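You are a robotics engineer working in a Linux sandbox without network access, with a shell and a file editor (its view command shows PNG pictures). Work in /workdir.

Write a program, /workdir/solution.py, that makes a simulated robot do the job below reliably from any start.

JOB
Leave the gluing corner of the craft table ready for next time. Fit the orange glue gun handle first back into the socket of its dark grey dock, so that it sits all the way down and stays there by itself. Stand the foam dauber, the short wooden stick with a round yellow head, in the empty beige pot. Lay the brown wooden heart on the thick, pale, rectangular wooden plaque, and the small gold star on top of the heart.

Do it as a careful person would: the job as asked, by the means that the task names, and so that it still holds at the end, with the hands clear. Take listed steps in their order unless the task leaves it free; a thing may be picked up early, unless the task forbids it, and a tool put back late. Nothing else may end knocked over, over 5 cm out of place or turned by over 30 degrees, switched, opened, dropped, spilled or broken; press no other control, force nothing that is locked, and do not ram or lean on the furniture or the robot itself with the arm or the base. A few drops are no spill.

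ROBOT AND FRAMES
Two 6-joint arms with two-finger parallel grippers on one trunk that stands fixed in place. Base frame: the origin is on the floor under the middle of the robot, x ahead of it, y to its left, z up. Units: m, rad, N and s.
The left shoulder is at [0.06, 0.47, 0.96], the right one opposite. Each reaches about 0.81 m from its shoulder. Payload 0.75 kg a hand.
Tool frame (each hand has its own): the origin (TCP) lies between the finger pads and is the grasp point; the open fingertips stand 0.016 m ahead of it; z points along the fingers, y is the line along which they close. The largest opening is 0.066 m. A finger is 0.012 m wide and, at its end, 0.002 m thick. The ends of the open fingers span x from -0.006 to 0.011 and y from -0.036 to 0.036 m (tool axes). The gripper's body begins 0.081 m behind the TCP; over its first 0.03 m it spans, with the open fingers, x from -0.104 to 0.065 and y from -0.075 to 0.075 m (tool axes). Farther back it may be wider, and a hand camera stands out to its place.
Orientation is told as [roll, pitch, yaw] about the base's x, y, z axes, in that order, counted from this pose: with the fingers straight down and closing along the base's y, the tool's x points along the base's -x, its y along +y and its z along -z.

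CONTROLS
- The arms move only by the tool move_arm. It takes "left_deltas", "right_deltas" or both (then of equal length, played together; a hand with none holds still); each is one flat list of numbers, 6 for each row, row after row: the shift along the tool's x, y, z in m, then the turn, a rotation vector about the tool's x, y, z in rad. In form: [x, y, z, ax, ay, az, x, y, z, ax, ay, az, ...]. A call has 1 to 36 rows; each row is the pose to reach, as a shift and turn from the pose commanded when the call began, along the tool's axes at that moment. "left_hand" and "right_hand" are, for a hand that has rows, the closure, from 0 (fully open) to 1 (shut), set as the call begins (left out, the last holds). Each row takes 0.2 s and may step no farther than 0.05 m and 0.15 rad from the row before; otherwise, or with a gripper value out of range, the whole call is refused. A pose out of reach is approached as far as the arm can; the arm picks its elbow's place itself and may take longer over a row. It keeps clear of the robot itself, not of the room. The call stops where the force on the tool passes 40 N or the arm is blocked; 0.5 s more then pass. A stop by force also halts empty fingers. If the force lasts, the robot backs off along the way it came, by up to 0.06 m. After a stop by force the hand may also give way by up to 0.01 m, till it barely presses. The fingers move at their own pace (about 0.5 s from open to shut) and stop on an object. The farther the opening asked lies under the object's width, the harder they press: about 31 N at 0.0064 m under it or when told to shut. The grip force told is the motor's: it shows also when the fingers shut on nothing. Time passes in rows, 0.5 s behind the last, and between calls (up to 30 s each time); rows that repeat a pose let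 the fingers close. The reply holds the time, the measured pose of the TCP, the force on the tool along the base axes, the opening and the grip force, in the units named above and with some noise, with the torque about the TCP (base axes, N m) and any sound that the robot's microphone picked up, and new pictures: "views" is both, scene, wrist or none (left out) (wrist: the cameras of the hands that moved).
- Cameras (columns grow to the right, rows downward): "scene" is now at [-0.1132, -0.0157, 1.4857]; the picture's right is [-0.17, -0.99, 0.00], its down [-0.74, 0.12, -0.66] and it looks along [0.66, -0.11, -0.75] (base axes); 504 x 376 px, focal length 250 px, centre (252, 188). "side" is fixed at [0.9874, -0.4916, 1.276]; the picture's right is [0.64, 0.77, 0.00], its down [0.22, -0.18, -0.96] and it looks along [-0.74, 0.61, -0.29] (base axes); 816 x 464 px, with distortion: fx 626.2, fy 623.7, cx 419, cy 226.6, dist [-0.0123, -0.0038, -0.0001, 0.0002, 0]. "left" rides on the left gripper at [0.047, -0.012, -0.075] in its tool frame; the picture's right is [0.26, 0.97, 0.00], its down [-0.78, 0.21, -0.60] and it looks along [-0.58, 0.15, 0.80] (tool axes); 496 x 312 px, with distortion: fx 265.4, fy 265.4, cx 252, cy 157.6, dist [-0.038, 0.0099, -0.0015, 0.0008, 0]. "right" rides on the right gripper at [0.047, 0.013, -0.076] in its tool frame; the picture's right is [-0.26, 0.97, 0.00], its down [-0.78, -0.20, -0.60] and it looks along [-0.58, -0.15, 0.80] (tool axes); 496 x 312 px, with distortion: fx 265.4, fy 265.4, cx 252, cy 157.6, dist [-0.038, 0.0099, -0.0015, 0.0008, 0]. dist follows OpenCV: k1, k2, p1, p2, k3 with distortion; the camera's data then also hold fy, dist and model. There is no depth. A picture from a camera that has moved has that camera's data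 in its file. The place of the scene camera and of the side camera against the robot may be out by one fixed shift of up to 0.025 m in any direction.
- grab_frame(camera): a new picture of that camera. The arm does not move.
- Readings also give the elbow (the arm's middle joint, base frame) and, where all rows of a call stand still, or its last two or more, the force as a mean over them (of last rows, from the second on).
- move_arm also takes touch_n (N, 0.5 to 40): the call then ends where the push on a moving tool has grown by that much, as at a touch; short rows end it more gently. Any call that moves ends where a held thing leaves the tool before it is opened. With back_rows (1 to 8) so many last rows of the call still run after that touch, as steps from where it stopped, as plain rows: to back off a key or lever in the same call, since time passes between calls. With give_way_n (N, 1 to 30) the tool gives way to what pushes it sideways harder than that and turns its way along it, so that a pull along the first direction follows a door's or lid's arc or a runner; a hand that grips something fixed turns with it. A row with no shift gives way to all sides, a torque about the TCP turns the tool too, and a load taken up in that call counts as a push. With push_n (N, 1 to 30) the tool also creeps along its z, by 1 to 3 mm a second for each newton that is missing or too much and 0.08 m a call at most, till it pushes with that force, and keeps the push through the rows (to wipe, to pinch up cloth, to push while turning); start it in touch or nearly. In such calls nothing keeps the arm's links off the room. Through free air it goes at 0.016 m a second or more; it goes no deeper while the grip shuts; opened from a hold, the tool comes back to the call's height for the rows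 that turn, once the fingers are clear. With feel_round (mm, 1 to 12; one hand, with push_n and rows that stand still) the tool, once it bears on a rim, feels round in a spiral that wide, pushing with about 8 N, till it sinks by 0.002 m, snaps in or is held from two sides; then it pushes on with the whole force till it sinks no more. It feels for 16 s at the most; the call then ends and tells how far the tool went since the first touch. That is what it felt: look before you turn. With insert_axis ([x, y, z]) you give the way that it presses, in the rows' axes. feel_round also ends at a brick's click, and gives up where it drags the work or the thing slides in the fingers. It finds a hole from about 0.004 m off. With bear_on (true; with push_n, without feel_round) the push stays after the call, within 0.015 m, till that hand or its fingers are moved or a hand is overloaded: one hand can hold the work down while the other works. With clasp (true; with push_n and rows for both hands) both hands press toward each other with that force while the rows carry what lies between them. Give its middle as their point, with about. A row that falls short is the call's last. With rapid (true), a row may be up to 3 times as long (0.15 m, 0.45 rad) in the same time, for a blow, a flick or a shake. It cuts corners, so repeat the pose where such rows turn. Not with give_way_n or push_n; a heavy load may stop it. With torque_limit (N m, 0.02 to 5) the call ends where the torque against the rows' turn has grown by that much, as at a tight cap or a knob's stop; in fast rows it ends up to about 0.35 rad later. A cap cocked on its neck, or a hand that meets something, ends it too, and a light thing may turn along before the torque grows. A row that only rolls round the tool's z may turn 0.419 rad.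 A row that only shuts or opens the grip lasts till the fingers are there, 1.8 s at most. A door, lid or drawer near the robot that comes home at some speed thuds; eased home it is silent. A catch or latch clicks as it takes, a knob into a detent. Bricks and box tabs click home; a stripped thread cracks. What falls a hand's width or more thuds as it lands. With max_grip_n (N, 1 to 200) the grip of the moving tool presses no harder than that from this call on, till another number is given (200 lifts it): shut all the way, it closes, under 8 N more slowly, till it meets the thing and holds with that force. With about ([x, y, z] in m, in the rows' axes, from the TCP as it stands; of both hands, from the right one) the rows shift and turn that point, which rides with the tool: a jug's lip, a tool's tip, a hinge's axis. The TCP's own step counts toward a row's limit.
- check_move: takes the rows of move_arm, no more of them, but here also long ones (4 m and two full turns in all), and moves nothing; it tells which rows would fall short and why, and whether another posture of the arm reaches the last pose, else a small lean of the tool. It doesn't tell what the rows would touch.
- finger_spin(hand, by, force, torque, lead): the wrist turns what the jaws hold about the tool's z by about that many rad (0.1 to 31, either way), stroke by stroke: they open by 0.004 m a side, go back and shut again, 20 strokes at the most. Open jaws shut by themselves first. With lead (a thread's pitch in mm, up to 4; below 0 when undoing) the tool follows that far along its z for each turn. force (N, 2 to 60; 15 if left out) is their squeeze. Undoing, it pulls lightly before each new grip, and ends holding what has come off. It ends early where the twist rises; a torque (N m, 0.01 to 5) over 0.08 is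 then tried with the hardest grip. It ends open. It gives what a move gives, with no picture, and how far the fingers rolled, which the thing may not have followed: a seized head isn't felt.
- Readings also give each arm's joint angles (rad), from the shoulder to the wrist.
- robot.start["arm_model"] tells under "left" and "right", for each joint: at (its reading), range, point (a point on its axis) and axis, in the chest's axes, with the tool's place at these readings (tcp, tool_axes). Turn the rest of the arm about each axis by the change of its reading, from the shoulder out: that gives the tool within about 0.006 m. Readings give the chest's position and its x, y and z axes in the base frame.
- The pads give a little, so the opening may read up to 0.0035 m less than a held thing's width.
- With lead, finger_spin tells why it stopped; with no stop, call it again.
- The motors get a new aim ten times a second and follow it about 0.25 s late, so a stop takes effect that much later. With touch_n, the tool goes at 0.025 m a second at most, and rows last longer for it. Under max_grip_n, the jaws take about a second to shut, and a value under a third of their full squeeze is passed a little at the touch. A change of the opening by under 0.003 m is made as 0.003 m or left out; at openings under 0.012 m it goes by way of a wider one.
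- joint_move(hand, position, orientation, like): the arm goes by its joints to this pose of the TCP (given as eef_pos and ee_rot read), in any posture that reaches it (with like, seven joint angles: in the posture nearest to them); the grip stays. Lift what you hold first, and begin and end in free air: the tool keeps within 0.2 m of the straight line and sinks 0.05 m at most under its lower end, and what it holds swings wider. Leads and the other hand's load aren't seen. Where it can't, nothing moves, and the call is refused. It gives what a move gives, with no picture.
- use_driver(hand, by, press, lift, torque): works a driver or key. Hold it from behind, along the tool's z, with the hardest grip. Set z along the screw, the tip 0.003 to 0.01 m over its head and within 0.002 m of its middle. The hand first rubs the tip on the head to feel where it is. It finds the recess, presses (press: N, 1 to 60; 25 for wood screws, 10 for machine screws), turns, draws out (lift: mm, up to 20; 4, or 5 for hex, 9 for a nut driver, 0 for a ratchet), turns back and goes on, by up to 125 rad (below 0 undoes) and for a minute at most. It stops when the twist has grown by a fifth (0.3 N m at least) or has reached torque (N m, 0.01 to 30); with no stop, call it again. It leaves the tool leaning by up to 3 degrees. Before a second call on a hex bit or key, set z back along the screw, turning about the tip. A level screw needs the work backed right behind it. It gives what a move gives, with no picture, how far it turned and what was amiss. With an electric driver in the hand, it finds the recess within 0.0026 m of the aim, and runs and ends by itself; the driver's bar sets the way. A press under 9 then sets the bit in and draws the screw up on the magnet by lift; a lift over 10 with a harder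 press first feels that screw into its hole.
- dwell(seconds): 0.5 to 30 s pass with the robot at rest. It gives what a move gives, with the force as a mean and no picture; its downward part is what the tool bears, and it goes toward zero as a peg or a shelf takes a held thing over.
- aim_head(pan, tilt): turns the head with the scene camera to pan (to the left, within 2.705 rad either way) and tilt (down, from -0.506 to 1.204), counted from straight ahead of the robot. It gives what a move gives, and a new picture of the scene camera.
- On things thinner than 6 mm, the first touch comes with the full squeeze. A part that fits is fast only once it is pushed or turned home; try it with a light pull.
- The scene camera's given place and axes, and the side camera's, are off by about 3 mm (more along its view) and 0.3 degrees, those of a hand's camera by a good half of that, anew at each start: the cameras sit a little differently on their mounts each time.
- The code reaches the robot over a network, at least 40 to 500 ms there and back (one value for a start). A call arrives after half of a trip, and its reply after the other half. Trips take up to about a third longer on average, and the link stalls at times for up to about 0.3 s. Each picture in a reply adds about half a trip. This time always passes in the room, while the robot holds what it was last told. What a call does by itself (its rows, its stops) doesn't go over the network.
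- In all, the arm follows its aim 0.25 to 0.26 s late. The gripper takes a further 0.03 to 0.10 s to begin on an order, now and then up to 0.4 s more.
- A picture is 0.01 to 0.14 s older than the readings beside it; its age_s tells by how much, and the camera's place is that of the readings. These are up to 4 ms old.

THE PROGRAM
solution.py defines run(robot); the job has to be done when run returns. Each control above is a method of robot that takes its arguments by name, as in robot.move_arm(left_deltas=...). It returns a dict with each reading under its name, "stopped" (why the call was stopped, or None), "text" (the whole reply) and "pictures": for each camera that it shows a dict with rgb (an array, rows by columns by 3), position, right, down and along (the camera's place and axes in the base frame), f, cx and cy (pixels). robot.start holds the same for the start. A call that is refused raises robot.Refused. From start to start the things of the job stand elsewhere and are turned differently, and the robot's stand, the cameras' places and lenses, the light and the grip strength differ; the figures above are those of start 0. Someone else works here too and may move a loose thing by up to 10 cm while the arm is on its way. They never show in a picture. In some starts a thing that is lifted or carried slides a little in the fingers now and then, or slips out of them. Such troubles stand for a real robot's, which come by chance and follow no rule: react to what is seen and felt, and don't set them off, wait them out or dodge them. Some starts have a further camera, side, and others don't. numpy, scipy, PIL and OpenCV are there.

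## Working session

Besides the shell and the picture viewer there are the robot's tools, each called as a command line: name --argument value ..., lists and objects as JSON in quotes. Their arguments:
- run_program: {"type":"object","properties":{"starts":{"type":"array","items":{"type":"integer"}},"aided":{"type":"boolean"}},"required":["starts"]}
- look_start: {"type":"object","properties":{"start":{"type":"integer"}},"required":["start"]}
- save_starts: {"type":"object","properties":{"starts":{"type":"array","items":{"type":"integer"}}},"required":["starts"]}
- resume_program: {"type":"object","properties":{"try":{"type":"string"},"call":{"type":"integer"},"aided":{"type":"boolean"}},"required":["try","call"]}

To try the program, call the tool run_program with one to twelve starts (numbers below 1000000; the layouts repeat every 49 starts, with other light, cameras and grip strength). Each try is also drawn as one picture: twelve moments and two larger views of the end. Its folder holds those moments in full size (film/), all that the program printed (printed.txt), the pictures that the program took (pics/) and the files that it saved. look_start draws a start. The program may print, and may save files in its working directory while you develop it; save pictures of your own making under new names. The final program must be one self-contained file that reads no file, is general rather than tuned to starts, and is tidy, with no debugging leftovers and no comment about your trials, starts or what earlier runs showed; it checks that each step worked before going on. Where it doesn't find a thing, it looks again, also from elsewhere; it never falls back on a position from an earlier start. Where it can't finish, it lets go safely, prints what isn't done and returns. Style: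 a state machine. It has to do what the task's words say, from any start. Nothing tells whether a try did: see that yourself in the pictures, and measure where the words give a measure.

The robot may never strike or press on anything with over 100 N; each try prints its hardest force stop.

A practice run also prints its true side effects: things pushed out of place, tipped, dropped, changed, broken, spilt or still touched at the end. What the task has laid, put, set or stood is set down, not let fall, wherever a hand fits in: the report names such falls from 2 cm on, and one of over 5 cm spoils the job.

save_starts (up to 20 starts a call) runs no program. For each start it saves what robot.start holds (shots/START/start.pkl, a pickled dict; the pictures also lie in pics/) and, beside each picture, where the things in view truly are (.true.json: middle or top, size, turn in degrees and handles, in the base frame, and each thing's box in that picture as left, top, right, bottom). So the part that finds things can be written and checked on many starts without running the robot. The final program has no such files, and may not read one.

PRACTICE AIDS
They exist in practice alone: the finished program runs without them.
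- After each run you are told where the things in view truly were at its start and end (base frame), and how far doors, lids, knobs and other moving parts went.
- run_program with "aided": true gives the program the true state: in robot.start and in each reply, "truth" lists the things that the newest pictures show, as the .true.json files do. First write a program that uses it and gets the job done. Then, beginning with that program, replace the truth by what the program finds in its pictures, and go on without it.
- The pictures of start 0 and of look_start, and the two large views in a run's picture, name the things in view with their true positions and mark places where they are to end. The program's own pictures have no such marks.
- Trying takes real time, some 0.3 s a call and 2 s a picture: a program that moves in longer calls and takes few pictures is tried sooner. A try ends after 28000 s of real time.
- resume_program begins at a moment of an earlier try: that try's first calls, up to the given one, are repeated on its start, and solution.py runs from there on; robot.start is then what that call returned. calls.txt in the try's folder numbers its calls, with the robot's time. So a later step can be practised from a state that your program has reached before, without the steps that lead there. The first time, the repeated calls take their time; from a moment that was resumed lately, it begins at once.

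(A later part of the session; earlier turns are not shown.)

```bash
cd /workdir; ls; wc -l src/* dev/*; cat dev/build.sh
```

```text
dev
pics
runs
shots
solution.py
src
start0
   196 src/p1_geometry.py
   275 src/p2_shapes.py
   186 src/p3_pictures.py
   408 src/p4_world.py
   236 src/p5_planning.py
   104 src/p6_motion.py
   344 src/p7_job.py
     8 dev/NOTES.md
    49 dev/base_exp.py
     4 dev/build.sh
    33 dev/col.py
    17 dev/draw.py
    15 dev/dry.py
    25 dev/err0.py
    20 dev/err1.py
    17 dev/exp1.py
    32 dev/exp2.py
    45 dev/fake.py
    27 dev/fing.py
    41 dev/fing2.py
    85 dev/fit0.py
     0 dev/fm.pkl
     9 dev/fr0.py
    21 dev/fr1.py
   160 dev/g.pkl
    27 dev/hand0.py
    22 dev/kin.py
    19 dev/lib.py
    13 dev/mont.py
    28 dev/plan0.py
    11 dev/sceneT.pkl
    15 dev/summ.py
    16 dev/t1.py
   152 dev/vis0.py
    15 dev/vis1.py
     2 dev/watchdog.py
    69 dev/wrap.py
  2746 total
#!/bin/bash
cd /workdir; cat src/p[1-9]*.py > solution.py
if [ "$1" != final ]; then cat dev/wrap.py >> solution.py; [ -n "$1" ] && cat "$1" >> solution.py; fi
python -c "import ast;ast.parse(open('solution.py').read())" && wc -l solution.py
```

```bash
cd /workdir; cat src/p7_job.py
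```

```text
# ---------------------------------------------------------------------------------- the job

State = enum.Enum('State', 'SURVEY PLAN SEARCH REACH GRIP CARRY LOWER RELEASE RECOVER INSPECT FINISH')
MOST_TRANSITIONS, MOST_PICKS, MOST_SEARCHES, MOST_LOWERINGS, MOST_INSPECTIONS = 250, 9, 6, 6, 3


class Job:
    """The state machine. Each state is a method that returns the next one."""

    def __init__(self, robot):
        self.world = World(robot.start)
        self.driver = Driver(robot, self.world)
        self.step = self.leg = self.seat = self.origin = None
        self.confirmed, self.fallen, self.given_up = set(), set(), set()
        self.shunned = {step.thing: [] for step in STEPS}
        self.count = Counter()

    def run(self):
        state = State.SURVEY
        for _ in range(MOST_TRANSITIONS):
            if state is State.FINISH:
                break
            try:
                state = getattr(self, state.name.lower())()
            except Setback as setback:
                print(f'{state.name}: {setback}')
                state = State.RECOVER
        self.finish()

    # Looking.

    def look(self, camera, wanted):
        """Takes a picture; returns the things that it bears out and the wanted ones that it should but doesn't."""
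        world, view = self.world, self.driver.picture(camera)
        before = world.things()
        seen = world.see(view, wanted, self.fallen)
        absent = {name for name in set(wanted) & world.known - seen if world.outline(view, name)[2] > 0.6}
        for name in seen - set(world.holder):
            if name not in before or norm(world.thing(name)[:3, 3] - before[name][:3, 3]) > 0.045:
                self.confirmed.discard(name)
            elif camera != 'scene' and world.outline(view, name)[2] > 0.5:
                self.confirmed.add(name)
        return seen, absent

    def free_hands(self, target):
        """The empty hands, the nearer first."""
        return sorted(set(SIDES) - set(self.world.holder.values()), key=lambda side: norm(SHOULDER[side] - target))

    def aim_hand(self, side, target, distance, elevation, avoid=()):
        """Points a hand's camera at a point; returns whether it found a way to."""
        for tool in itertools.islice(viewpoints(self.world, side, target, distance, elevation, avoid), 3):
            goal = joint_angles(side, tool)
            if find_route(Clutter(self.world, side), self.world.joints(side), goal, OPEN):
                self.driver.travel(side, goal, **{f'{side}_hand': 0.0})
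                return True
        return False

    def look_at(self, target, wanted, distance=0.27, avoid=()):
        """Looks at a point with whichever free hand can; returns what look does, and the direction of view."""
        for side in self.free_hands(target):
            if OTHER[side] not in self.world.holder.values():
                self.driver.park(OTHER[side])
            if self.aim_hand(side, target, distance, 55, avoid):
                return *self.look(side, wanted), unit(target - self.world.tool(side)[:3, 3])
        return set(), set(), Z

    def confirm(self, name):
        """Checks a thing from close by, from up to three directions; forgets it if it isn't there."""
        tried, misses = [], 0
        while name in self.world.known - self.confirmed and len(tried) < 3 and misses < 2:
            target = apply(self.world.thing(name), SHAPES[name].solids.points.mean(0))
            _, absent, direction = self.look_at(target, {name}, 0.19 + SHAPES[name].extent, tried)
            tried.append(direction)
            misses += name in absent
        if name not in self.confirmed:
            self.world.known.discard(name)
        return name in self.confirmed

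    def overview(self):
        """Looks with the head, the free hands out of its way."""
        for side in self.free_hands(Z):
            self.driver.park(side)
        return self.look('scene', set(SHAPES) - set(self.world.holder))

    # Judging.

    def is_done(self, step):
        world = self.world
        if not {step.thing, step.support} <= world.known or step.thing in world.holder:
            return False
        on_support = inv(world.thing(step.support)) @ world.thing(step.thing)
        off = on_support[:3, 3] - step.seat
        return (norm(off[:2]) < step.play and abs(off[2]) < 0.005 and on_support[2, 2] > math.cos(12 * DEG)
                and (step.thing != 'gun' or on_support[0, 0] > 0.9))

    def goal(self):
        """Where the held thing is to end, by the latest that is known of its support."""
        return self.seat if self.leg.relay else self.world.thing(self.step.support) @ self.seat

    def backed_off_freely(self, side, tool, opening, most):
        """The tool pose backed off as far as the arm and the things around allow, up to the most."""
        clutter = Clutter(self.world, side)
        for distance in np.arange(most, 0.03, -0.015):
            pose = backed_off(tool, distance)
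            if np.isfinite(strain(side, pose, 0.03)) and clutter.gap_at(pose, opening) > 0.012:
                return pose
        return backed_off(tool, 0.04)

    # The states.

    def survey(self):
        for side in SIDES:
            self.driver.park(side)
        self.driver.call('aim_head', pan=0.0, tilt=0.85)
        self.overview()
        for side in SIDES:
            target = np.r_[np.mean(WORK_AREA, 0), TABLE] + 0.15 * SHOULDER[side] * Y - 0.04 * X
            if self.aim_hand(side, target, 0.34, 60):
                self.look(side, set())
            self.driver.park(side)
        return State.PLAN

    def plan(self):
        open_steps = [step for step in STEPS if not self.is_done(step) and step.thing not in self.given_up]
        if not open_steps:
            return State.INSPECT
        step = self.step = open_steps[0]
        if not {step.thing, step.support} <= self.confirmed & self.world.known:
            return State.SEARCH
        self.count['picks', step.thing] += 1
        self.leg = CarryPlanner(self.world, step).plan(self.shunned[step.thing])
        if self.leg is None or self.count['picks', step.thing] > MOST_PICKS or step.support in self.given_up:
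            self.given_up.add(step.thing)
            return State.PLAN
        return State.REACH

    def search(self):
        """Finds what the step lacks: where it was last, with the head, then all over the work area."""
        world = self.world
        name = self.step.support if self.step.support not in self.confirmed & world.known else self.step.thing
        resume = State.CARRY if world.holder else State.PLAN
        self.count['searches', name] += 1
        if self.count['searches', name] > MOST_SEARCHES:
            self.given_up.add(self.step.thing)
            return State.RECOVER
        if name in world.known and self.confirm(name):
            return resume
        last = world.thing(name)[:3, 3] if name in world.base else np.r_[np.mean(WORK_AREA, 0), TABLE]
        self.overview()
        if name in world.known and self.confirm(name):
            return resume
        places = grid(np.add(WORK_AREA[0], 0.1), np.subtract(WORK_AREA[1], 0.1), 0.14) + TABLE * Z
        for target in [last, *sorted(places, key=lambda place: norm(place - last))[:10]]:
            self.look_at(target, {name}, avoid=[-Z] * (self.count['searches', name] % 2 == 0))
            if name in world.known and self.confirm(name):
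                return resume
        return State.SEARCH

    def reach(self):
        """Brings the open fingers round the thing, looking on the way."""
        world, name, (side, grasp, _, _) = self.world, self.step.thing, self.leg
        opening, planned = GRASPS[name].opening, world.thing(name)
        self.driver.park(OTHER[side])
        far = self.backed_off_freely(side, planned @ grasp, OPEN, 0.15)
        self.driver.travel(side, joint_angles(side, far), **{f'{side}_hand': 0.0})
        for distance, tolerance in ((0.065, 0.006), (0.028, 0.002), (0.0, 0.0016)):
            seen, absent = self.look(side, {name})
            moved = difference(world.thing(name), planned)
            if absent or norm(moved[:3]) > 0.012 or norm(moved[3:]) > 12 * DEG:
                self.confirmed -= absent
                self.driver.slide(side, far, GENTLE)
                return State.PLAN
            target = backed_off(world.thing(name) @ grasp, distance)
            if distance > 0:
                self.driver.arrive(side, target, GENTLE, tolerance, **{f'{side}_hand': float(1 - opening / OPEN)})
            elif name == 'star':
                self.driver.arrive(side, backed_off(target, 0.007), SLOW, tolerance)
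                self.driver.slide(side, shift(-0.0015 * Z) @ target, SLOW)
            else:
                self.driver.arrive(side, backed_off(target, 0.008), SLOW, 0.003)
                if norm(self.driver.arrive(side, target, SLOW, tolerance)) > 0.006:
                    raise Setback(f'the fingers are held up on their way round the {name}')
        return State.GRIP

    def grip(self):
        world, name, (side, grasp, _, _) = self.world, self.step.thing, self.leg
        grasps, self.origin = GRASPS[name], world.thing(name)
        self.driver.set_fingers(side, 0.0, grasps.force)
        if not grasps.widths[0] < world.opening[side] < grasps.widths[1]:
            self.shunned[name].append((side, grasp))
            raise Setback(f'the fingers have shut to {world.opening[side]:.3f} m, which does not fit the {name}')
        in_hand = inv(world.tool(side)) @ self.origin
        world.hold(name, side, shift(-(in_hand @ grasp)[1, 3] * Y) @ in_hand)
        self.fallen.discard(name)
        self.count['lowerings'] = 0
        self.lift()
        return State.CARRY

    def lift(self):
        """Raises the held thing straight up, clear of its support's rim if it is near that."""
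        world, side, step = self.world, self.leg.side, self.step
        thing, support = world.thing(step.thing), world.thing(step.support)
        near = norm(thing[:2, 3] - support[:2, 3]) < 0.035
        top = support[2, 3] + step.seat[2] + step.rim + HOVER if near else TABLE + 0.04
        rise = max(top - apply(thing, SHAPES[step.thing].solids.corners)[:, 2].min(), 0.005)
        self.driver.slide(side, shift(rise * Z) @ world.tool(side), 0.6 * GENTLE)

    def carry(self):
        """Takes the held thing to just over its place."""
        world, step, side = self.world, self.step, self.leg.side
        self.count['lowerings'] += 1
        if self.count['lowerings'] > MOST_LOWERINGS:
            self.given_up.add(step.thing)
            return State.RECOVER
        self.driver.park(OTHER[side])
        world.may_slide(step.thing, 0.6)
        self.look(side, {step.thing})
        planner = CarryPlanner(world, step)
        goals = self.leg.goals if self.leg.relay else goal_poses(step, planner.support)
        grasp = inv(world.in_hand(step.thing))
        goal = planner.best_end(side, grasp, goals, planner.grasps.release, world.tool(side), least=0.002, slack=0.08)[1]
        if goal is None:
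            goal = planner.best_stop(side, grasp, self.origin)
            self.leg = self.leg._replace(goals=goal[None], relay=True)
        self.seat = goal if self.leg.relay else inv(planner.support) @ goal
        rise = 0.04 if self.leg.relay else step.rim + HOVER
        self.driver.travel(side, joint_angles(side, shift(rise * Z) @ goal @ grasp))
        return State.LOWER

    def lower(self):
        """Sets the held thing down by stages, watched by its own hand and, if it is tall, by the other."""
        world, step, side = self.world, self.step, self.leg.side
        name, planned, rim = step.thing, self.goal(), 0.0 if self.leg.relay else step.rim
        wanted, cameras = {name} if self.leg.relay else {name, step.support}, [side]
        if step.rim and self.aim_hand(OTHER[side], planned[:3, 3] + (rim + 0.04) * Z, 0.27, 35):
            cameras.insert(0, OTHER[side])
        for height, tolerance in ((rim + 0.016, 0.003), (rim + 0.007, 0.0015), (rim - 0.012 if rim else 0.003, 0.003)):
            world.may_slide(name, 0.6)
            seen = set().union(*(self.look(camera, wanted)[0] for camera in cameras))
            if step.support in wanted - seen and height > rim + 0.01:
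                self.confirmed.discard(step.support)
                return State.SEARCH
            if norm(self.goal()[:3, 3] - planned[:3, 3]) > 0.015:
                self.lift()
                return State.CARRY
            in_hand = world.in_hand(name)
            target = shift(height * Z) @ self.goal() @ inv(in_hand)
            if height > rim:
                self.driver.arrive(side, target, SLOW, tolerance, in_hand[:3, 3])
            else:
                self.driver.slide(side, target, SLOW)
                if world.thing(name)[2, 3] > self.goal()[2, 3] + rim - 0.005:
                    raise Setback(f'the {name} has caught on the rim')
        if rim > 0.03:
            self.driver.arrive(side, shift(0.012 * Z) @ self.goal() @ inv(in_hand), 0.6 * GENTLE, 0.003, in_hand[:3, 3])
        for _ in range(3):
            self.driver.slide(side, shift(-0.0015 * Z) @ self.goal() @ inv(in_hand), SLOW)
            if world.thing(name)[2, 3] < self.goal()[2, 3] + 0.0015:
                break
        if world.thing(name)[2, 3] > self.goal()[2, 3] + 0.007:
            raise Setback(f'the {name} does not go all the way down')
        return State.RELEASE

    def release(self):
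        """Opens the fingers, draws back and looks at the result."""
        world, name, side = self.world, self.step.thing, self.leg.side
        held, goal, opening = world.thing(name), self.goal(), GRASPS[name].release
        yaw = difference(held, goal)[5]
        world.put(name, nudge(goal, np.r_[held[:2, 3] - goal[:2, 3], 0, 0, 0, yaw]), SET_DOWN)
        self.confirmed.discard(name)
        self.driver.set_fingers(side, opening)
        tool = world.tool(side)
        self.driver.slide(side, backed_off(tool, 0.035), 0.6 * GENTLE)
        self.driver.slide(side, self.backed_off_freely(side, tool, OPEN, 0.13), GENTLE, **{f'{side}_hand': 0.0})
        self.look(side, {name})
        if norm(world.q[OTHER[side]] - PARKED) > 0.2:
            self.look(OTHER[side], {name})
        self.confirm(name)
        return State.PLAN

    def recover(self):
        """Gets the working hand free again: with its thing, if it still has it and may go on."""
        world = self.world
        self.count['recoveries'] += 1
        if self.count['recoveries'] > 30:
            return State.FINISH
        for name, side in list(world.holder.items()):
            if world.opening[side] < GRASPS[name].widths[0]:
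                world.put(name, shift(np.r_[world.thing(name)[:2, 3], TABLE]), NEWLY_FOUND)
                world.known.discard(name)
                self.fallen.add(name)
            elif name in self.given_up:
                self.put_back(name, side)
            else:
                self.lift()
                return State.CARRY
        for side in SIDES:
            self.draw_back(side)
        self.confirmed -= {self.step.thing} if self.step else set()
        return State.PLAN if world.overview else State.SURVEY

    def put_back(self, name, side):
        """Sets a held thing down on the table again."""
        world = self.world
        goal = CarryPlanner(world, self.step).best_stop(side, inv(world.in_hand(name)), self.origin)
        tool = goal @ inv(world.in_hand(name))
        self.lift()
        self.driver.travel(side, joint_angles(side, shift(0.04 * Z) @ tool))
        self.driver.arrive(side, tool, SLOW, 0.002)
        world.put(name, goal, SET_DOWN)

    def draw_back(self, side):
        """Opens an empty hand and takes it up from among the things."""
        tool = self.world.tool(side)
        if tool[2, 3] < TABLE + 0.2:
            self.driver.set_fingers(side, GRASPS[self.step.thing].release if self.step else OPEN)
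            self.driver.slide(side, self.backed_off_freely(side, tool, OPEN, 0.1), 0.6 * GENTLE)

    def inspect(self):
        """With the hands clear, checks that what was done still holds."""
        self.count['inspections'] += 1
        _, absent = self.overview()
        for name in absent:
            self.confirmed.discard(name)
            self.confirm(name)
        undone = [step for step in STEPS if not self.is_done(step) and step.thing not in self.given_up]
        return State.PLAN if undone and self.count['inspections'] < MOST_INSPECTIONS else State.FINISH

    def finish(self):
        """Leaves the hands empty and clear, and says what isn't done."""
        for side in SIDES:
            try:
                for name in [name for name, holder in self.world.holder.items() if holder == side]:
                    self.put_back(name, side)
                self.draw_back(side)
                self.driver.park(side)
            except Setback as setback:
                print(f'FINISH: {setback}')
        undone = [step.words for step in STEPS if not self.is_done(step)]
        print('Not done: ' + '; '.join(undone) + '.' if undone else 'The gluing corner is ready.')


def run(robot):
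    Job(robot).run()
```

```bash
cd /workdir; cat src/p1_geometry.py src/p2_shapes.py
```

```text
"""Tidies the gluing corner: gun into its dock, dauber into its pot, heart on the plaque, star on the heart.

The things are found by matching their known shapes to the edges and colours in the pictures.
One Kalman filter holds their poses together with the errors of the arms and cameras.
A state machine (class Job) takes the steps in order and checks each by touch and by sight.
"""
import copy
import enum
import itertools
import math
from collections import Counter, namedtuple

import cv2
import numpy as np
from numpy.linalg import inv, norm
from scipy.spatial import ConvexHull, cKDTree
from scipy.spatial.transform import Rotation

# ---------------------------------------------------------------------------------- geometry

X, Y, Z = np.eye(3)
DEG = math.pi / 180
TABLE = 0.86                                # height of the craft table
WORK_AREA = ((0.24, -0.38), (0.76, 0.38))   # the part of it that lies before the robot
SIDES = ('left', 'right')
OTHER = {'left': 'right', 'right': 'left'}


def unit(v):
    return v / np.maximum(norm(v, axis=-1, keepdims=True), 1e-12)


def turn(vector):
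    """The pose that turns by a rotation vector."""
    T = np.eye(4)
    T[:3, :3] = cv2.Rodrigues(np.array(vector, float))[0]
    return T


def shift(vector):
    T = np.eye(4)
    T[:3, 3] = vector
    return T


def apply(T, points):
    return np.asarray(points) @ T[:3, :3].T + T[:3, 3]


def nudge(T, step):
    """T shifted by step[:3] and turned about its own origin by step[3:], in its parent's axes."""
    out = turn(step[3:]) @ T
    out[:3, 3] = T[:3, 3] + step[:3]
    return out


def difference(A, B):
    """The step that nudges pose B into pose A."""
    R = A[:3, :3] @ B[:3, :3].T
    axis = np.array([R[2, 1] - R[1, 2], R[0, 2] - R[2, 0], R[1, 0] - R[0, 1]]) / 2
    sine = norm(axis)
    angle = math.atan2(sine, (np.trace(R) - 1) / 2)
    return np.concatenate([A[:3, 3] - B[:3, 3], axis * angle / max(sine, 1e-12)])


def cheaper(*options):
    """Of several pairs of cost and choice, the first with the lowest cost."""
    return min(options, key=lambda option: option[0])


def grid(low, high, step):
    """Points at height zero that cover a rectangle."""
    xs, ys = (np.arange(a, b + 1e-9, step) for a, b in zip(low, high))
    return np.array([(x, y, 0.0) for x in xs for y in ys])


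def corners(low, high):
    return np.array(list(itertools.product(*zip(low, high))), float)


def circle(axis, count):
    """Unit vectors spread round an axis."""
    u = X if abs(axis[2]) > 0.9 else Z
    angles = (np.arange(count) + 0.5) * 2 * math.pi / count
    return np.outer(np.cos(angles), u) + np.outer(np.sin(angles), np.cross(axis, u))


class Solids:
    """A union of convex bodies, each given by its corners."""

    def __init__(self, bodies, spacing=0.008):
        planes = [np.unique(ConvexHull(body).equations.round(7), axis=0) for body in bodies]
        self.first = np.cumsum([0] + [len(p) for p in planes[:-1]])
        self.normals, self.offsets = np.hsplit(np.concatenate(planes), [3])
        self.frames = [self._frame(body, p, spacing) for body, p in zip(bodies, planes)]
        self.points = np.concatenate(self.frames)
        self.corners = np.concatenate(bodies)

    @staticmethod
    def _frame(body, planes, spacing):
        """Points along the edges of one body."""
        on_plane = np.abs(body @ planes[:, :3].T + planes[:, 3]) < 1e-6
        points = [body]
        for i, j in itertools.combinations(range(len(body)), 2):
            if (on_plane[i] & on_plane[j]).sum() >= 2:
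                points.append(np.linspace(body[i], body[j], int(norm(body[i] - body[j]) / spacing) + 2)[1:-1])
        return np.concatenate(points)

    def gap(self, points):
        """How far the nearest of the points stays outside, at least."""
        if len(points) == 0:
            return 1.0
        return np.maximum.reduceat(self.normals @ points.T + self.offsets, self.first).min()

    def hides(self, eye, points):
        """Which of the points lie behind a body as seen from the eye."""
        length = norm(eye - points, axis=1)
        rate = self.normals @ unit(eye - points).T
        cut = -(self.normals @ points.T + self.offsets + 0.0008) / np.where(abs(rate) < 1e-9, 1e-9, rate)
        enter = np.maximum.reduceat(np.where(rate <= -1e-9, cut, 0.002), self.first)
        leave = np.minimum.reduceat(np.where(rate > -1e-9, cut, length), self.first)
        return (np.maximum(enter, 0.002) < leave).any(0)


# ---------------------------------------------------------------------------------- the arms

SHOULDER = {'left': np.array([0.06, 0.47, 0.96]), 'right': np.array([0.06, -0.47, 0.96])}
UPPER_ARM, FOREARM, HAND = np.array([0.0595, 0, 0.3]), 0.3, 0.1997
FINGERS_DOWN = turn(math.pi * Y)
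OPEN = 0.066
PARKED = np.array([0, -0.28, 1.40, 0, 2.02, 0])

UPPER_ARM_BODY = Solids([corners((-0.035, -0.045, 0.05), (0.035, 0.045, 0.3)),
                         corners((-0.035, -0.05, 0.26), (0.09, 0.05, 0.335))], 0.03)
FOREARM_BODY = Solids([corners((-0.03, -0.045, -0.03), (0.03, 0.045, 0.19)),
                       corners((-0.035, -0.04, 0.19), (0.035, 0.04, 0.325))], 0.03)
HAND_BODY = Solids([corners((-0.030, -0.076, -0.098), (0.036, 0.076, -0.068)),
                    corners((-0.106, -0.030, -0.137), (-0.030, 0.030, -0.086)),
                    corners((0.036, -0.027, -0.097), (0.067, 0.027, -0.068)),
                    corners((-0.036, -0.036, -0.225), (0.036, 0.036, -0.098))], 0.015)
FINGER_TIP = np.array([(0.0083, 0, 0.016), (-0.0017, 0, 0.016)])
FINGER_BODY = Solids([np.vstack([FINGER_TIP, FINGER_TIP + 0.0025 * Y,
                                 [(0.0244, 0.0058, -0.042), (-0.0225, 0.0058, -0.042),
                                  (0.0198, 0.0272, -0.042), (-0.0170, 0.0272, -0.042)]]),
                      corners((-0.026, 0.0058, -0.070), (0.026, 0.028, -0.042)),
                      corners((0.026, 0.0058, -0.070), (0.034, 0.022, -0.052))], 0.004)


def link_poses(side, q):
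    """The poses of upper arm, forearm and tool at the joint angles q."""
    upper = shift(SHOULDER[side]) @ turn(q[0] * Z) @ turn(q[1] * Y)
    fore = upper @ shift(UPPER_ARM) @ turn(q[2] * Y)
    tool = fore @ shift(FOREARM * Z) @ turn(q[3] * Z) @ turn(q[4] * Y) @ turn(q[5] * Z) @ shift(HAND * Z)
    return upper, fore, tool


def tool_pose(side, q):
    return link_poses(side, q)[2]


def joint_angles(side, T):
    """The joint angles, elbow up, for one tool pose or an array of them."""
    wrist = T[..., :3, 3] - HAND * T[..., :3, 2] - SHOULDER[side]
    upper, offset = norm(UPPER_ARM), math.atan2(UPPER_ARM[0], UPPER_ARM[2])
    bend = np.arccos(np.clip(((wrist ** 2).sum(-1) - upper ** 2 - FOREARM ** 2) / (2 * upper * FOREARM), -1, 1))
    waist = np.arctan2(wrist[..., 1], wrist[..., 0])
    lean = (np.arctan2(norm(wrist[..., :2], axis=-1), wrist[..., 2])
            - np.arctan2(FOREARM * np.sin(bend), upper + FOREARM * np.cos(bend)))
    cw, sw, cp, sp = (f(a)[..., None] for a in (waist, lean + bend) for f in (np.cos, np.sin))
    ahead, across = cw * T[..., 0, :3] + sw * T[..., 1, :3], cw * T[..., 1, :3] - sw * T[..., 0, :3]
    below, along = cp * ahead - sp * T[..., 2, :3], sp * ahead + cp * T[..., 2, :3]
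    return np.stack([waist, lean - offset, bend + offset, np.arctan2(across[..., 2], below[..., 2]),
                     np.arccos(np.clip(along[..., 2], -1, 1)), np.arctan2(along[..., 1], -along[..., 0])], -1)


def strain(side, T, slack=0.0):
    """The cost of tool poses for the arm; infinite near the limits of its joints, less so with slack (rad)."""
    q = joint_angles(side, T)
    low = np.array([-1.9, -1.0, 0.70, -2.2, 0.40, -2.78]) - slack
    high = np.array([1.9, 1.08, 2.40, 2.2, 2.03, 2.78]) + slack
    near = np.maximum(np.maximum(low + 0.3 - q, q - high + 0.3), 0) / 0.3
    return np.where(((q >= low) & (q <= high)).all(-1), near ** 2 @ [1, 1, 2, 1, 1, 1], np.inf)


def finger_poses(tool, opening):
    """The poses of both fingers; the second is the mirror image of the first."""
    return [tool @ np.diag([1, sign, 1, 1]) @ shift(opening / 2 * Y) for sign in (1, -1)]


def arm_parts(side, q, opening):
    """Pairs of body and pose that make up an arm, the fingers last."""
    upper, fore, tool = link_poses(side, q)
    return [(UPPER_ARM_BODY, upper), (FOREARM_BODY, fore), (HAND_BODY, tool),
            *((FINGER_BODY, T) for T in finger_poses(tool, opening))]


# ---------------------------------------------------------------------------------- the things

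# Ranges of log brightness, log red/green and log green/blue, each against the table's colour.
COLOURS = {
    'orange': ((-0.60, 0.15), (0.22, 0.95), (0.18, 0.90)),
    'black': ((-2.50, -0.75), (-0.25, 0.35), (-0.45, 0.20)),
    'grey': ((-1.50, -0.12), (-0.22, 0.14), (-0.45, 0.02)),
    'yellow': ((-0.80, 0.20), (-0.10, 0.40), (0.33, 1.40)),
    'gold': ((-0.80, 0.25), (-0.10, 0.50), (0.20, 1.40)),
    'beige': ((-0.90, 0.10), (0.02, 0.45), (0.05, 0.58)),
    'shade': ((-2.20, -0.35), (0.02, 0.45), (-0.08, 0.45)),
    'brown': ((-0.95, -0.08), (0.15, 0.65), (-0.08, 0.30)),
    'pale': ((-0.25, 0.20), (-0.06, 0.10), (-0.10, 0.14)),
}
SMOOTH, CREASE, TUBE = range(3)


class Shape:
    """A thing's bodies, sample points on its edges, and spots of known colour.

    An edge sample has a direction, the normals of the two faces that meet there and a radius of rounding.
    """

    def __init__(self, symmetry=1):
        self.symmetry = symmetry
        self.rests = [np.eye(4)]
        self._bodies, self._edges, self._spots = [], [], []

    def line(self, a, b, normal1, normal2, count, radius=0.0, kind=CREASE):
        for u in (np.arange(count) + 0.5) / max(count, 1):
            self._edges.append(np.r_[a + (b - a) * u, unit(b - a), normal1, normal2, radius, kind])

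    def ring(self, centre, axis, size, count, radius=0.0, kind=SMOOTH, facing=1):
        for out in circle(axis, count):
            self._edges.append(np.r_[centre + (size - radius) * out - radius * axis, np.cross(axis, out),
                                     axis, facing * out, radius, kind])

    def box(self, low, high, counts=(0, 0, 0), radius=0.0, kind=SMOOTH):
        low, high = np.array(low), np.array(high)
        self._bodies.append(corners(low + 0.2 * radius, high - 0.2 * radius))
        half = np.diag((high - low) / 2 - radius)
        for k, a, b in itertools.product(range(3), (-1, 1), (-1, 1)):
            u, v = a * half[k - 1], b * half[k - 2]
            middle = (low + high) / 2 + u + v
            self.line(middle - half[k], middle + half[k], unit(u), unit(v), counts[k], radius, kind)

    def rod(self, a, b, size, count=0, rim=(0, 0), radius=0.001):
        a, b = np.array(a), np.array(b)
        axis = unit(b - a)
        self._bodies.append(np.vstack([end + size * circle(axis, 12) for end in (a, b)]))
        for sign, end, samples in zip((-1, 1), (a, b), rim):
            self.line(a, b, sign * axis, 0 * axis, count, size, TUBE)
            self.ring(end, sign * axis, size, samples, radius)

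    def outline(self, points, top, count, bottom=None):
        """The upper, and maybe the lower, edges of a wall that runs anticlockwise through the points."""
        for a, b in zip(points, np.roll(points, -1, 0)):
            out = np.cross(unit(b - a), Z)
            self.line(a + top * Z, b + top * Z, Z, out, count)
            if bottom is not None:
                self.line(a + bottom * Z, b + bottom * Z, -Z, out, count, kind=SMOOTH)

    def slab(self, points, top):
        self._bodies.append(np.vstack([points, points + top * Z]))

    def spots(self, colour, points, depth=0.0):
        """Points that show in this colour; they lie up to depth under the surface."""
        self._spots += [np.r_[point, depth, list(COLOURS).index(colour)] for point in points]

    def finish(self):
        edges, spots = np.array(self._edges), np.array(self._spots)
        self.point, self.along, self.normal1, self.normal2 = np.hsplit(edges[:, :12], 4)
        self.radius, self.kind = edges[:, 12], edges[:, 13]
        self.spot, self.spot_depth, self.spot_colour = spots[:, :3], spots[:, 3], spots[:, 4].astype(int)
        self.solids = Solids(self._bodies)
        self.extent = norm(self.solids.points[:, :2], axis=1).max()
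        return self

    def contour(self, eye):
        """The points and directions of the edges that face the eye."""
        sight = unit(eye - self.point)
        a, b = (self.normal1 * sight).sum(1), (self.normal2 * sight).sum(1)
        tube, crease = self.kind == TUBE, (self.kind == CREASE) & (a > 0) & (b > 0)
        between, out = unit(self.normal1 + self.normal2), unit(np.cross(self.along, sight))
        out *= np.sign((np.where(tube[:, None], self.along, out) * between).sum(1))[:, None]
        points = self.point + self.radius[:, None] * np.where(crease[:, None], between, out)
        shown = tube | crease | (a * b < 0)
        return points[shown], self.along[shown]


def rectangle(x0, x1, half_width):
    return np.array([(x0, -half_width, 0), (x1, -half_width, 0), (x1, half_width, 0), (x0, half_width, 0)])


BARREL_HEIGHT, BARREL_RADIUS = 0.1186, 0.0188
SOCKET_FLOOR, SOCKET_RIM = 0.016, 0.042
POT_FLOOR, POT_RIM = 0.007, 0.080
LOBE_RADIUS, HEART_TOP, PLAQUE_TOP = 0.022, 0.010, 0.014
HEART_SQUARE = -0.0022 * Y


def gun_shape():
    """Origin under the middle of the foot, x toward the nozzle."""
    shape, z = Shape(), BARREL_HEIGHT
    shape.box((-0.025, -0.015, 0), (0.025, 0.015, 0.030), (8, 6, 4), 0.003)
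    shape.box((-0.0186, -0.0128, 0.028), (0.0168, 0.0128, z), (0, 0, 12), 0.007)
    shape.rod((-0.0398, 0, z), (0.0703, 0, z), BARREL_RADIUS, 16, (24, 24), 0.003)
    shape.box((0.027, -0.006, 0.060), (0.036, 0.006, 0.100))
    shape.rod((0.070, 0, z - 0.003), (0.084, 0, z - 0.003), 0.011)
    shape.rod((0.084, 0, z - 0.004), (0.098, 0, z - 0.004), 0.006)
    shape.rod((-0.085, 0, z), (-0.040, 0, z), 0.0055)
    shape.spots('orange', [(x, 0, z) for x in np.linspace(-0.03, 0.06, 9)], 0.03)
    shape.spots('orange', [(0, 0, h) for h in np.linspace(0.045, 0.09, 4)], 0.03)
    shape.spots('black', [(x, y, 0.015) for x in (-0.017, 0, 0.017) for y in (-0.007, 0.007)], 0.025)
    shape.rests += [shift(0.015 * Z) @ turn(sign * 88 * DEG * X) for sign in (1, -1)]
    return shape.finish()


def dock_shape():
    """Origin on the table under the middle of the socket, x toward the drip pad."""
    shape = Shape()
    shape.box((-0.0615, -0.0603, 0), (0.1403, 0.0603, 0.0115), (20, 12, 0), 0.003)
    shape.box((-0.0322, -0.0218, 0.004), (0.0322, 0.0218, SOCKET_RIM), (8, 6, 4), 0.003)
    shape.box((0.045, -0.053, 0.010), (0.075, -0.030, 0.026))
    shape.outline(rectangle(-0.0295, 0.0295, 0.019)[::-1], SOCKET_RIM, 7)
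    shape.outline(rectangle(0.067, 0.130, 0.030), 0.015, 8)
    shape.spots('orange', grid((0.08, -0.018), (0.12, 0.018), 0.018) + 0.015 * Z)
    shape.spots('grey', [(x, y, 0.013) for x in (-0.05, -0.01, 0.03, 0.09, 0.125) for y in (-0.046, 0.046)])
    shape.spots('black', [(x, 0, SOCKET_RIM) for x in (-0.015, 0, 0.015)])
    return shape.finish()


def dauber_shape():
    shape = Shape(symmetry=0)
    shape.rod((0, 0, 0), (0, 0, 0.0214), 0.0177, 4, (24, 24), 0.002)
    shape.rod((0, 0, 0.0214), (0, 0, 0.100), 0.0076, 16, (0, 12))
    shape.spots('yellow', 0.011 * circle(Z, 8) + 0.011 * Z, 0.022)
    shape.spots('beige', [h * Z for h in np.linspace(0.04, 0.094, 6)], 0.025)
    shape.rests.append(shift(0.0177 * Z) @ turn(97 * DEG * Y))
    return shape.finish()


def pot_shape():
    shape = Shape(symmetry=0)
    shape.rod((0, 0, 0), (0, 0, POT_RIM), 0.0274, 10, (0, 24))
    shape.ring(0 * Z, -Z, 0.0259, 24, 0.001)
    shape.ring(POT_RIM * Z, Z, 0.0243, 32, kind=CREASE, facing=-1)
    shape.spots('shade', 0.013 * circle(Z, 6) + POT_RIM * Z)
    shape.spots('beige', np.vstack([0.022 * circle(Z, 8) + h * Z for h in (0.015, 0.035)]), 0.012)
    return shape.finish()


def heart_shape():
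    """A square on its tip with two half discs; y points from the tip to the notch."""
    shape, r = Shape(), LOBE_RADIUS
    arc = np.radians(np.linspace(-45, 135, 15))
    lobe = np.c_[np.cos(arc), np.sin(arc), 0 * arc] * r + (X + Y) * r / math.sqrt(2)
    half = np.vstack([np.linspace(-math.sqrt(2) * r * Y, lobe[0], 9)[:-1], lobe])
    shape.outline(np.vstack([half, half[-2:0:-1] * (-1, 1, 1)]) + HEART_SQUARE, HEART_TOP, 1, bottom=0)
    for mirror in ((1, 1, 1), (-1, 1, 1)):
        shape.slab(np.vstack([lobe, half[0], lobe[0] * (-1, 1, 1)]) * mirror + HEART_SQUARE, HEART_TOP)
        shape.spots('brown', (0.7 * half[1:-2:4] * mirror) + HEART_SQUARE + HEART_TOP * Z)
    return shape.finish()


def plaque_shape():
    shape = Shape(symmetry=2)
    shape.box((-0.0546, -0.0422, 0), (0.0546, 0.0422, PLAQUE_TOP), (16, 12, 0), 0.001, CREASE)
    shape.spots('pale', grid((-0.045, -0.03), (0.045, 0.03), 0.03) + PLAQUE_TOP * Z)
    return shape.finish()


def star_shape():
    """One of the five tips points along y."""
    shape = Shape(symmetry=5)
    angles = np.radians(90 + 36 * np.arange(10))
    points = np.c_[np.cos(angles), np.sin(angles), 0 * angles] * np.tile([0.0182, 0.009], 5)[:, None]
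    shape.outline(points, 0.004, 3, bottom=0)
    for k in range(0, 10, 2):
        shape.slab(np.array([points[k - 1], points[k], points[k + 1], -0.3 * points[k]]), 0.004)
    shape.spots('gold', np.vstack([0.4 * points[::2], 0 * Z]) + 0.004 * Z)
    return shape.finish()


SHAPES = {'dock': dock_shape(), 'gun': gun_shape(), 'heart': heart_shape(), 'pot': pot_shape(),
          'dauber': dauber_shape(), 'plaque': plaque_shape(), 'star': star_shape()}

# A step puts a thing on a support, with its origin at seat in the support's frame. On its way there it
# passes a rim of that height over the seat, and it counts as done within play of the seat.
Step = namedtuple('Step', 'thing support seat rim play words')
STEPS = (
    Step('gun', 'dock', SOCKET_FLOOR * Z, SOCKET_RIM - SOCKET_FLOOR, 0.008, 'the glue gun in its dock'),
    Step('dauber', 'pot', POT_FLOOR * Z, POT_RIM - POT_FLOOR, 0.018, 'the foam dauber in the pot'),
    Step('heart', 'plaque', PLAQUE_TOP * Z, 0.0, 0.014, 'the heart on the plaque'),
    Step('star', 'heart', HEART_TOP * Z + 0.002 * Y, 0.0, 0.011, 'the star on the heart'),
)
HOVER = 0.026   # how far over the rim a thing arrives
CONTAINER = {step.thing: step.support for step in STEPS if step.rim}
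# What else than the table a thing may be found on: how high, and how far from that thing's origin.
BEARERS = {'gun': [('dock', SOCKET_FLOOR, 0.012), ('dock', 0.013, 0.15)],
           'dauber': [('pot', POT_FLOOR, 0.012), ('dock', 0.013, 0.15)],
           'heart': [('plaque', PLAQUE_TOP, 0.06), ('dock', 0.013, 0.15)],
           'star': [('heart', HEART_TOP, 0.04), ('plaque', PLAQUE_TOP, 0.07), ('dock', 0.013, 0.15)]}

# ---------------------------------------------------------------------------------- grasps

# Tool poses in a thing's frame with their costs; the openings to come and to go with; the range of
# widths that a good hold reads; and the squeeze.
Grasps = namedtuple('Grasps', 'poses costs opening release widths force')
PAD = np.array([0.003, 0, 0.004])


def pinch(heading, tilt, flip):
    """The tool pointing down, its tip swung by tilt toward the heading, and maybe turned half round."""
    return turn(heading * Z) @ turn(-tilt * Y) @ FINGERS_DOWN @ turn(flip * math.pi * Z)


def flat_pinch(point, heading, tilt, flip):
    """A pinch that has the lowest corners of the fingertips at the height of the point, on either side of it."""
    tool = pinch(heading, tilt, flip)
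    tip = apply(tool, FINGER_TIP)
    low = tip[np.argmin(tip[:, 2])]
    contact = low + (tip.mean(0) - low) * max(1 - abs(tilt) / (50 * DEG), 0)
    return shift(point - (contact[0], contact[1], low[2])) @ tool


def gun_grasps():
    """Across the barrel, with the shut fingers clear of handle and trigger."""
    keep_off = np.vstack([SHAPES['gun'].solids.frames[k] for k in (1, 3)])
    keep_off = keep_off[keep_off[:, 2] < BARREL_HEIGHT - 0.016]
    for x, pitch, roll, flip in itertools.product(np.arange(-0.02, 0.051, 0.01), range(-70, 71, 10),
                                                  range(-84, 85, 12), (0, 1)):
        tool = shift((x, 0, BARREL_HEIGHT)) @ turn(roll * DEG * X) @ pinch(0, pitch * DEG, flip) @ shift(-PAD + 0.004 * Z)
        if all(FINGER_BODY.gap(apply(inv(T), keep_off)) > 0.001 for T in finger_poses(tool, 2 * BARREL_RADIUS)):
            yield tool, ((x - 0.01) / 0.03) ** 2 + (pitch / 55) ** 2 + min((roll / 30) ** 2, 3) + 0.3 * flip


def dauber_grasps():
    """Across the stick near its end."""
    for heading, tilt, flip in itertools.product(range(0, 360, 15), (0, 10, 20, 30, 40, 50, 60, 70, 80), (0, 1)):
        yield (shift(0.088 * Z) @ pinch(heading * DEG, tilt * DEG, flip) @ shift(-PAD - 0.002 * Z),
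               ((tilt - 10) / 35) ** 2 + 0.6 * flip)


def heart_grasps():
    """Across one lobe, as the whole heart is wider than the fingers open."""
    for sign, skew, tilt, flip in itertools.product((1, -1), (5, 15), range(-40, 41, 5), (0, 1)):
        axis = np.array([sign, 1, 0]) / math.sqrt(2)
        point = HEART_SQUARE + axis * (LOBE_RADIUS + 0.0095 - 0.00035 * skew) + 0.0015 * Z
        yield (flat_pinch(point, math.atan2(1, sign) - sign * skew * DEG, tilt * DEG, flip),
               (tilt / 25) ** 2 + skew / 30 + 0.5 * flip)


def star_grasps():
    """Into two notches, with one tip on one side of the fingers and two on the other."""
    for tip, tilt, flip in itertools.product(range(5), range(-40, 41, 5), (0, 1)):
        yield (turn(tip * 72 * DEG * Z) @ flat_pinch(-0.0045 * Y, 90 * DEG, tilt * DEG, flip),
               (tilt / 20) ** 2 + 0.5 * flip)


def grasp_set(name, candidates, opening, *rest):
    """Those of the candidates in which the open hand is clear of the thing itself."""
    points = SHAPES[name].solids.points
    kept = [(tool, cost) for tool, cost in candidates
            if HAND_BODY.gap(apply(inv(tool), points)) > 0.007
            and all(FINGER_BODY.gap(apply(inv(T), points)) > 0.003 for T in finger_poses(tool, opening))]
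    return Grasps(*(np.array(column) for column in zip(*kept)), opening, *rest)


GRASPS = {'gun': grasp_set('gun', gun_grasps(), OPEN, OPEN, (0.028, 0.044), 200),
          'dauber': grasp_set('dauber', dauber_grasps(), 0.058, 0.034, (0.008, 0.020), 200),
          'heart': grasp_set('heart', heart_grasps(), OPEN, 0.060, (0.034, 0.054), 200),
          'star': grasp_set('star', star_grasps(), 0.054, 0.042, (0.012, 0.036), 15)}
```

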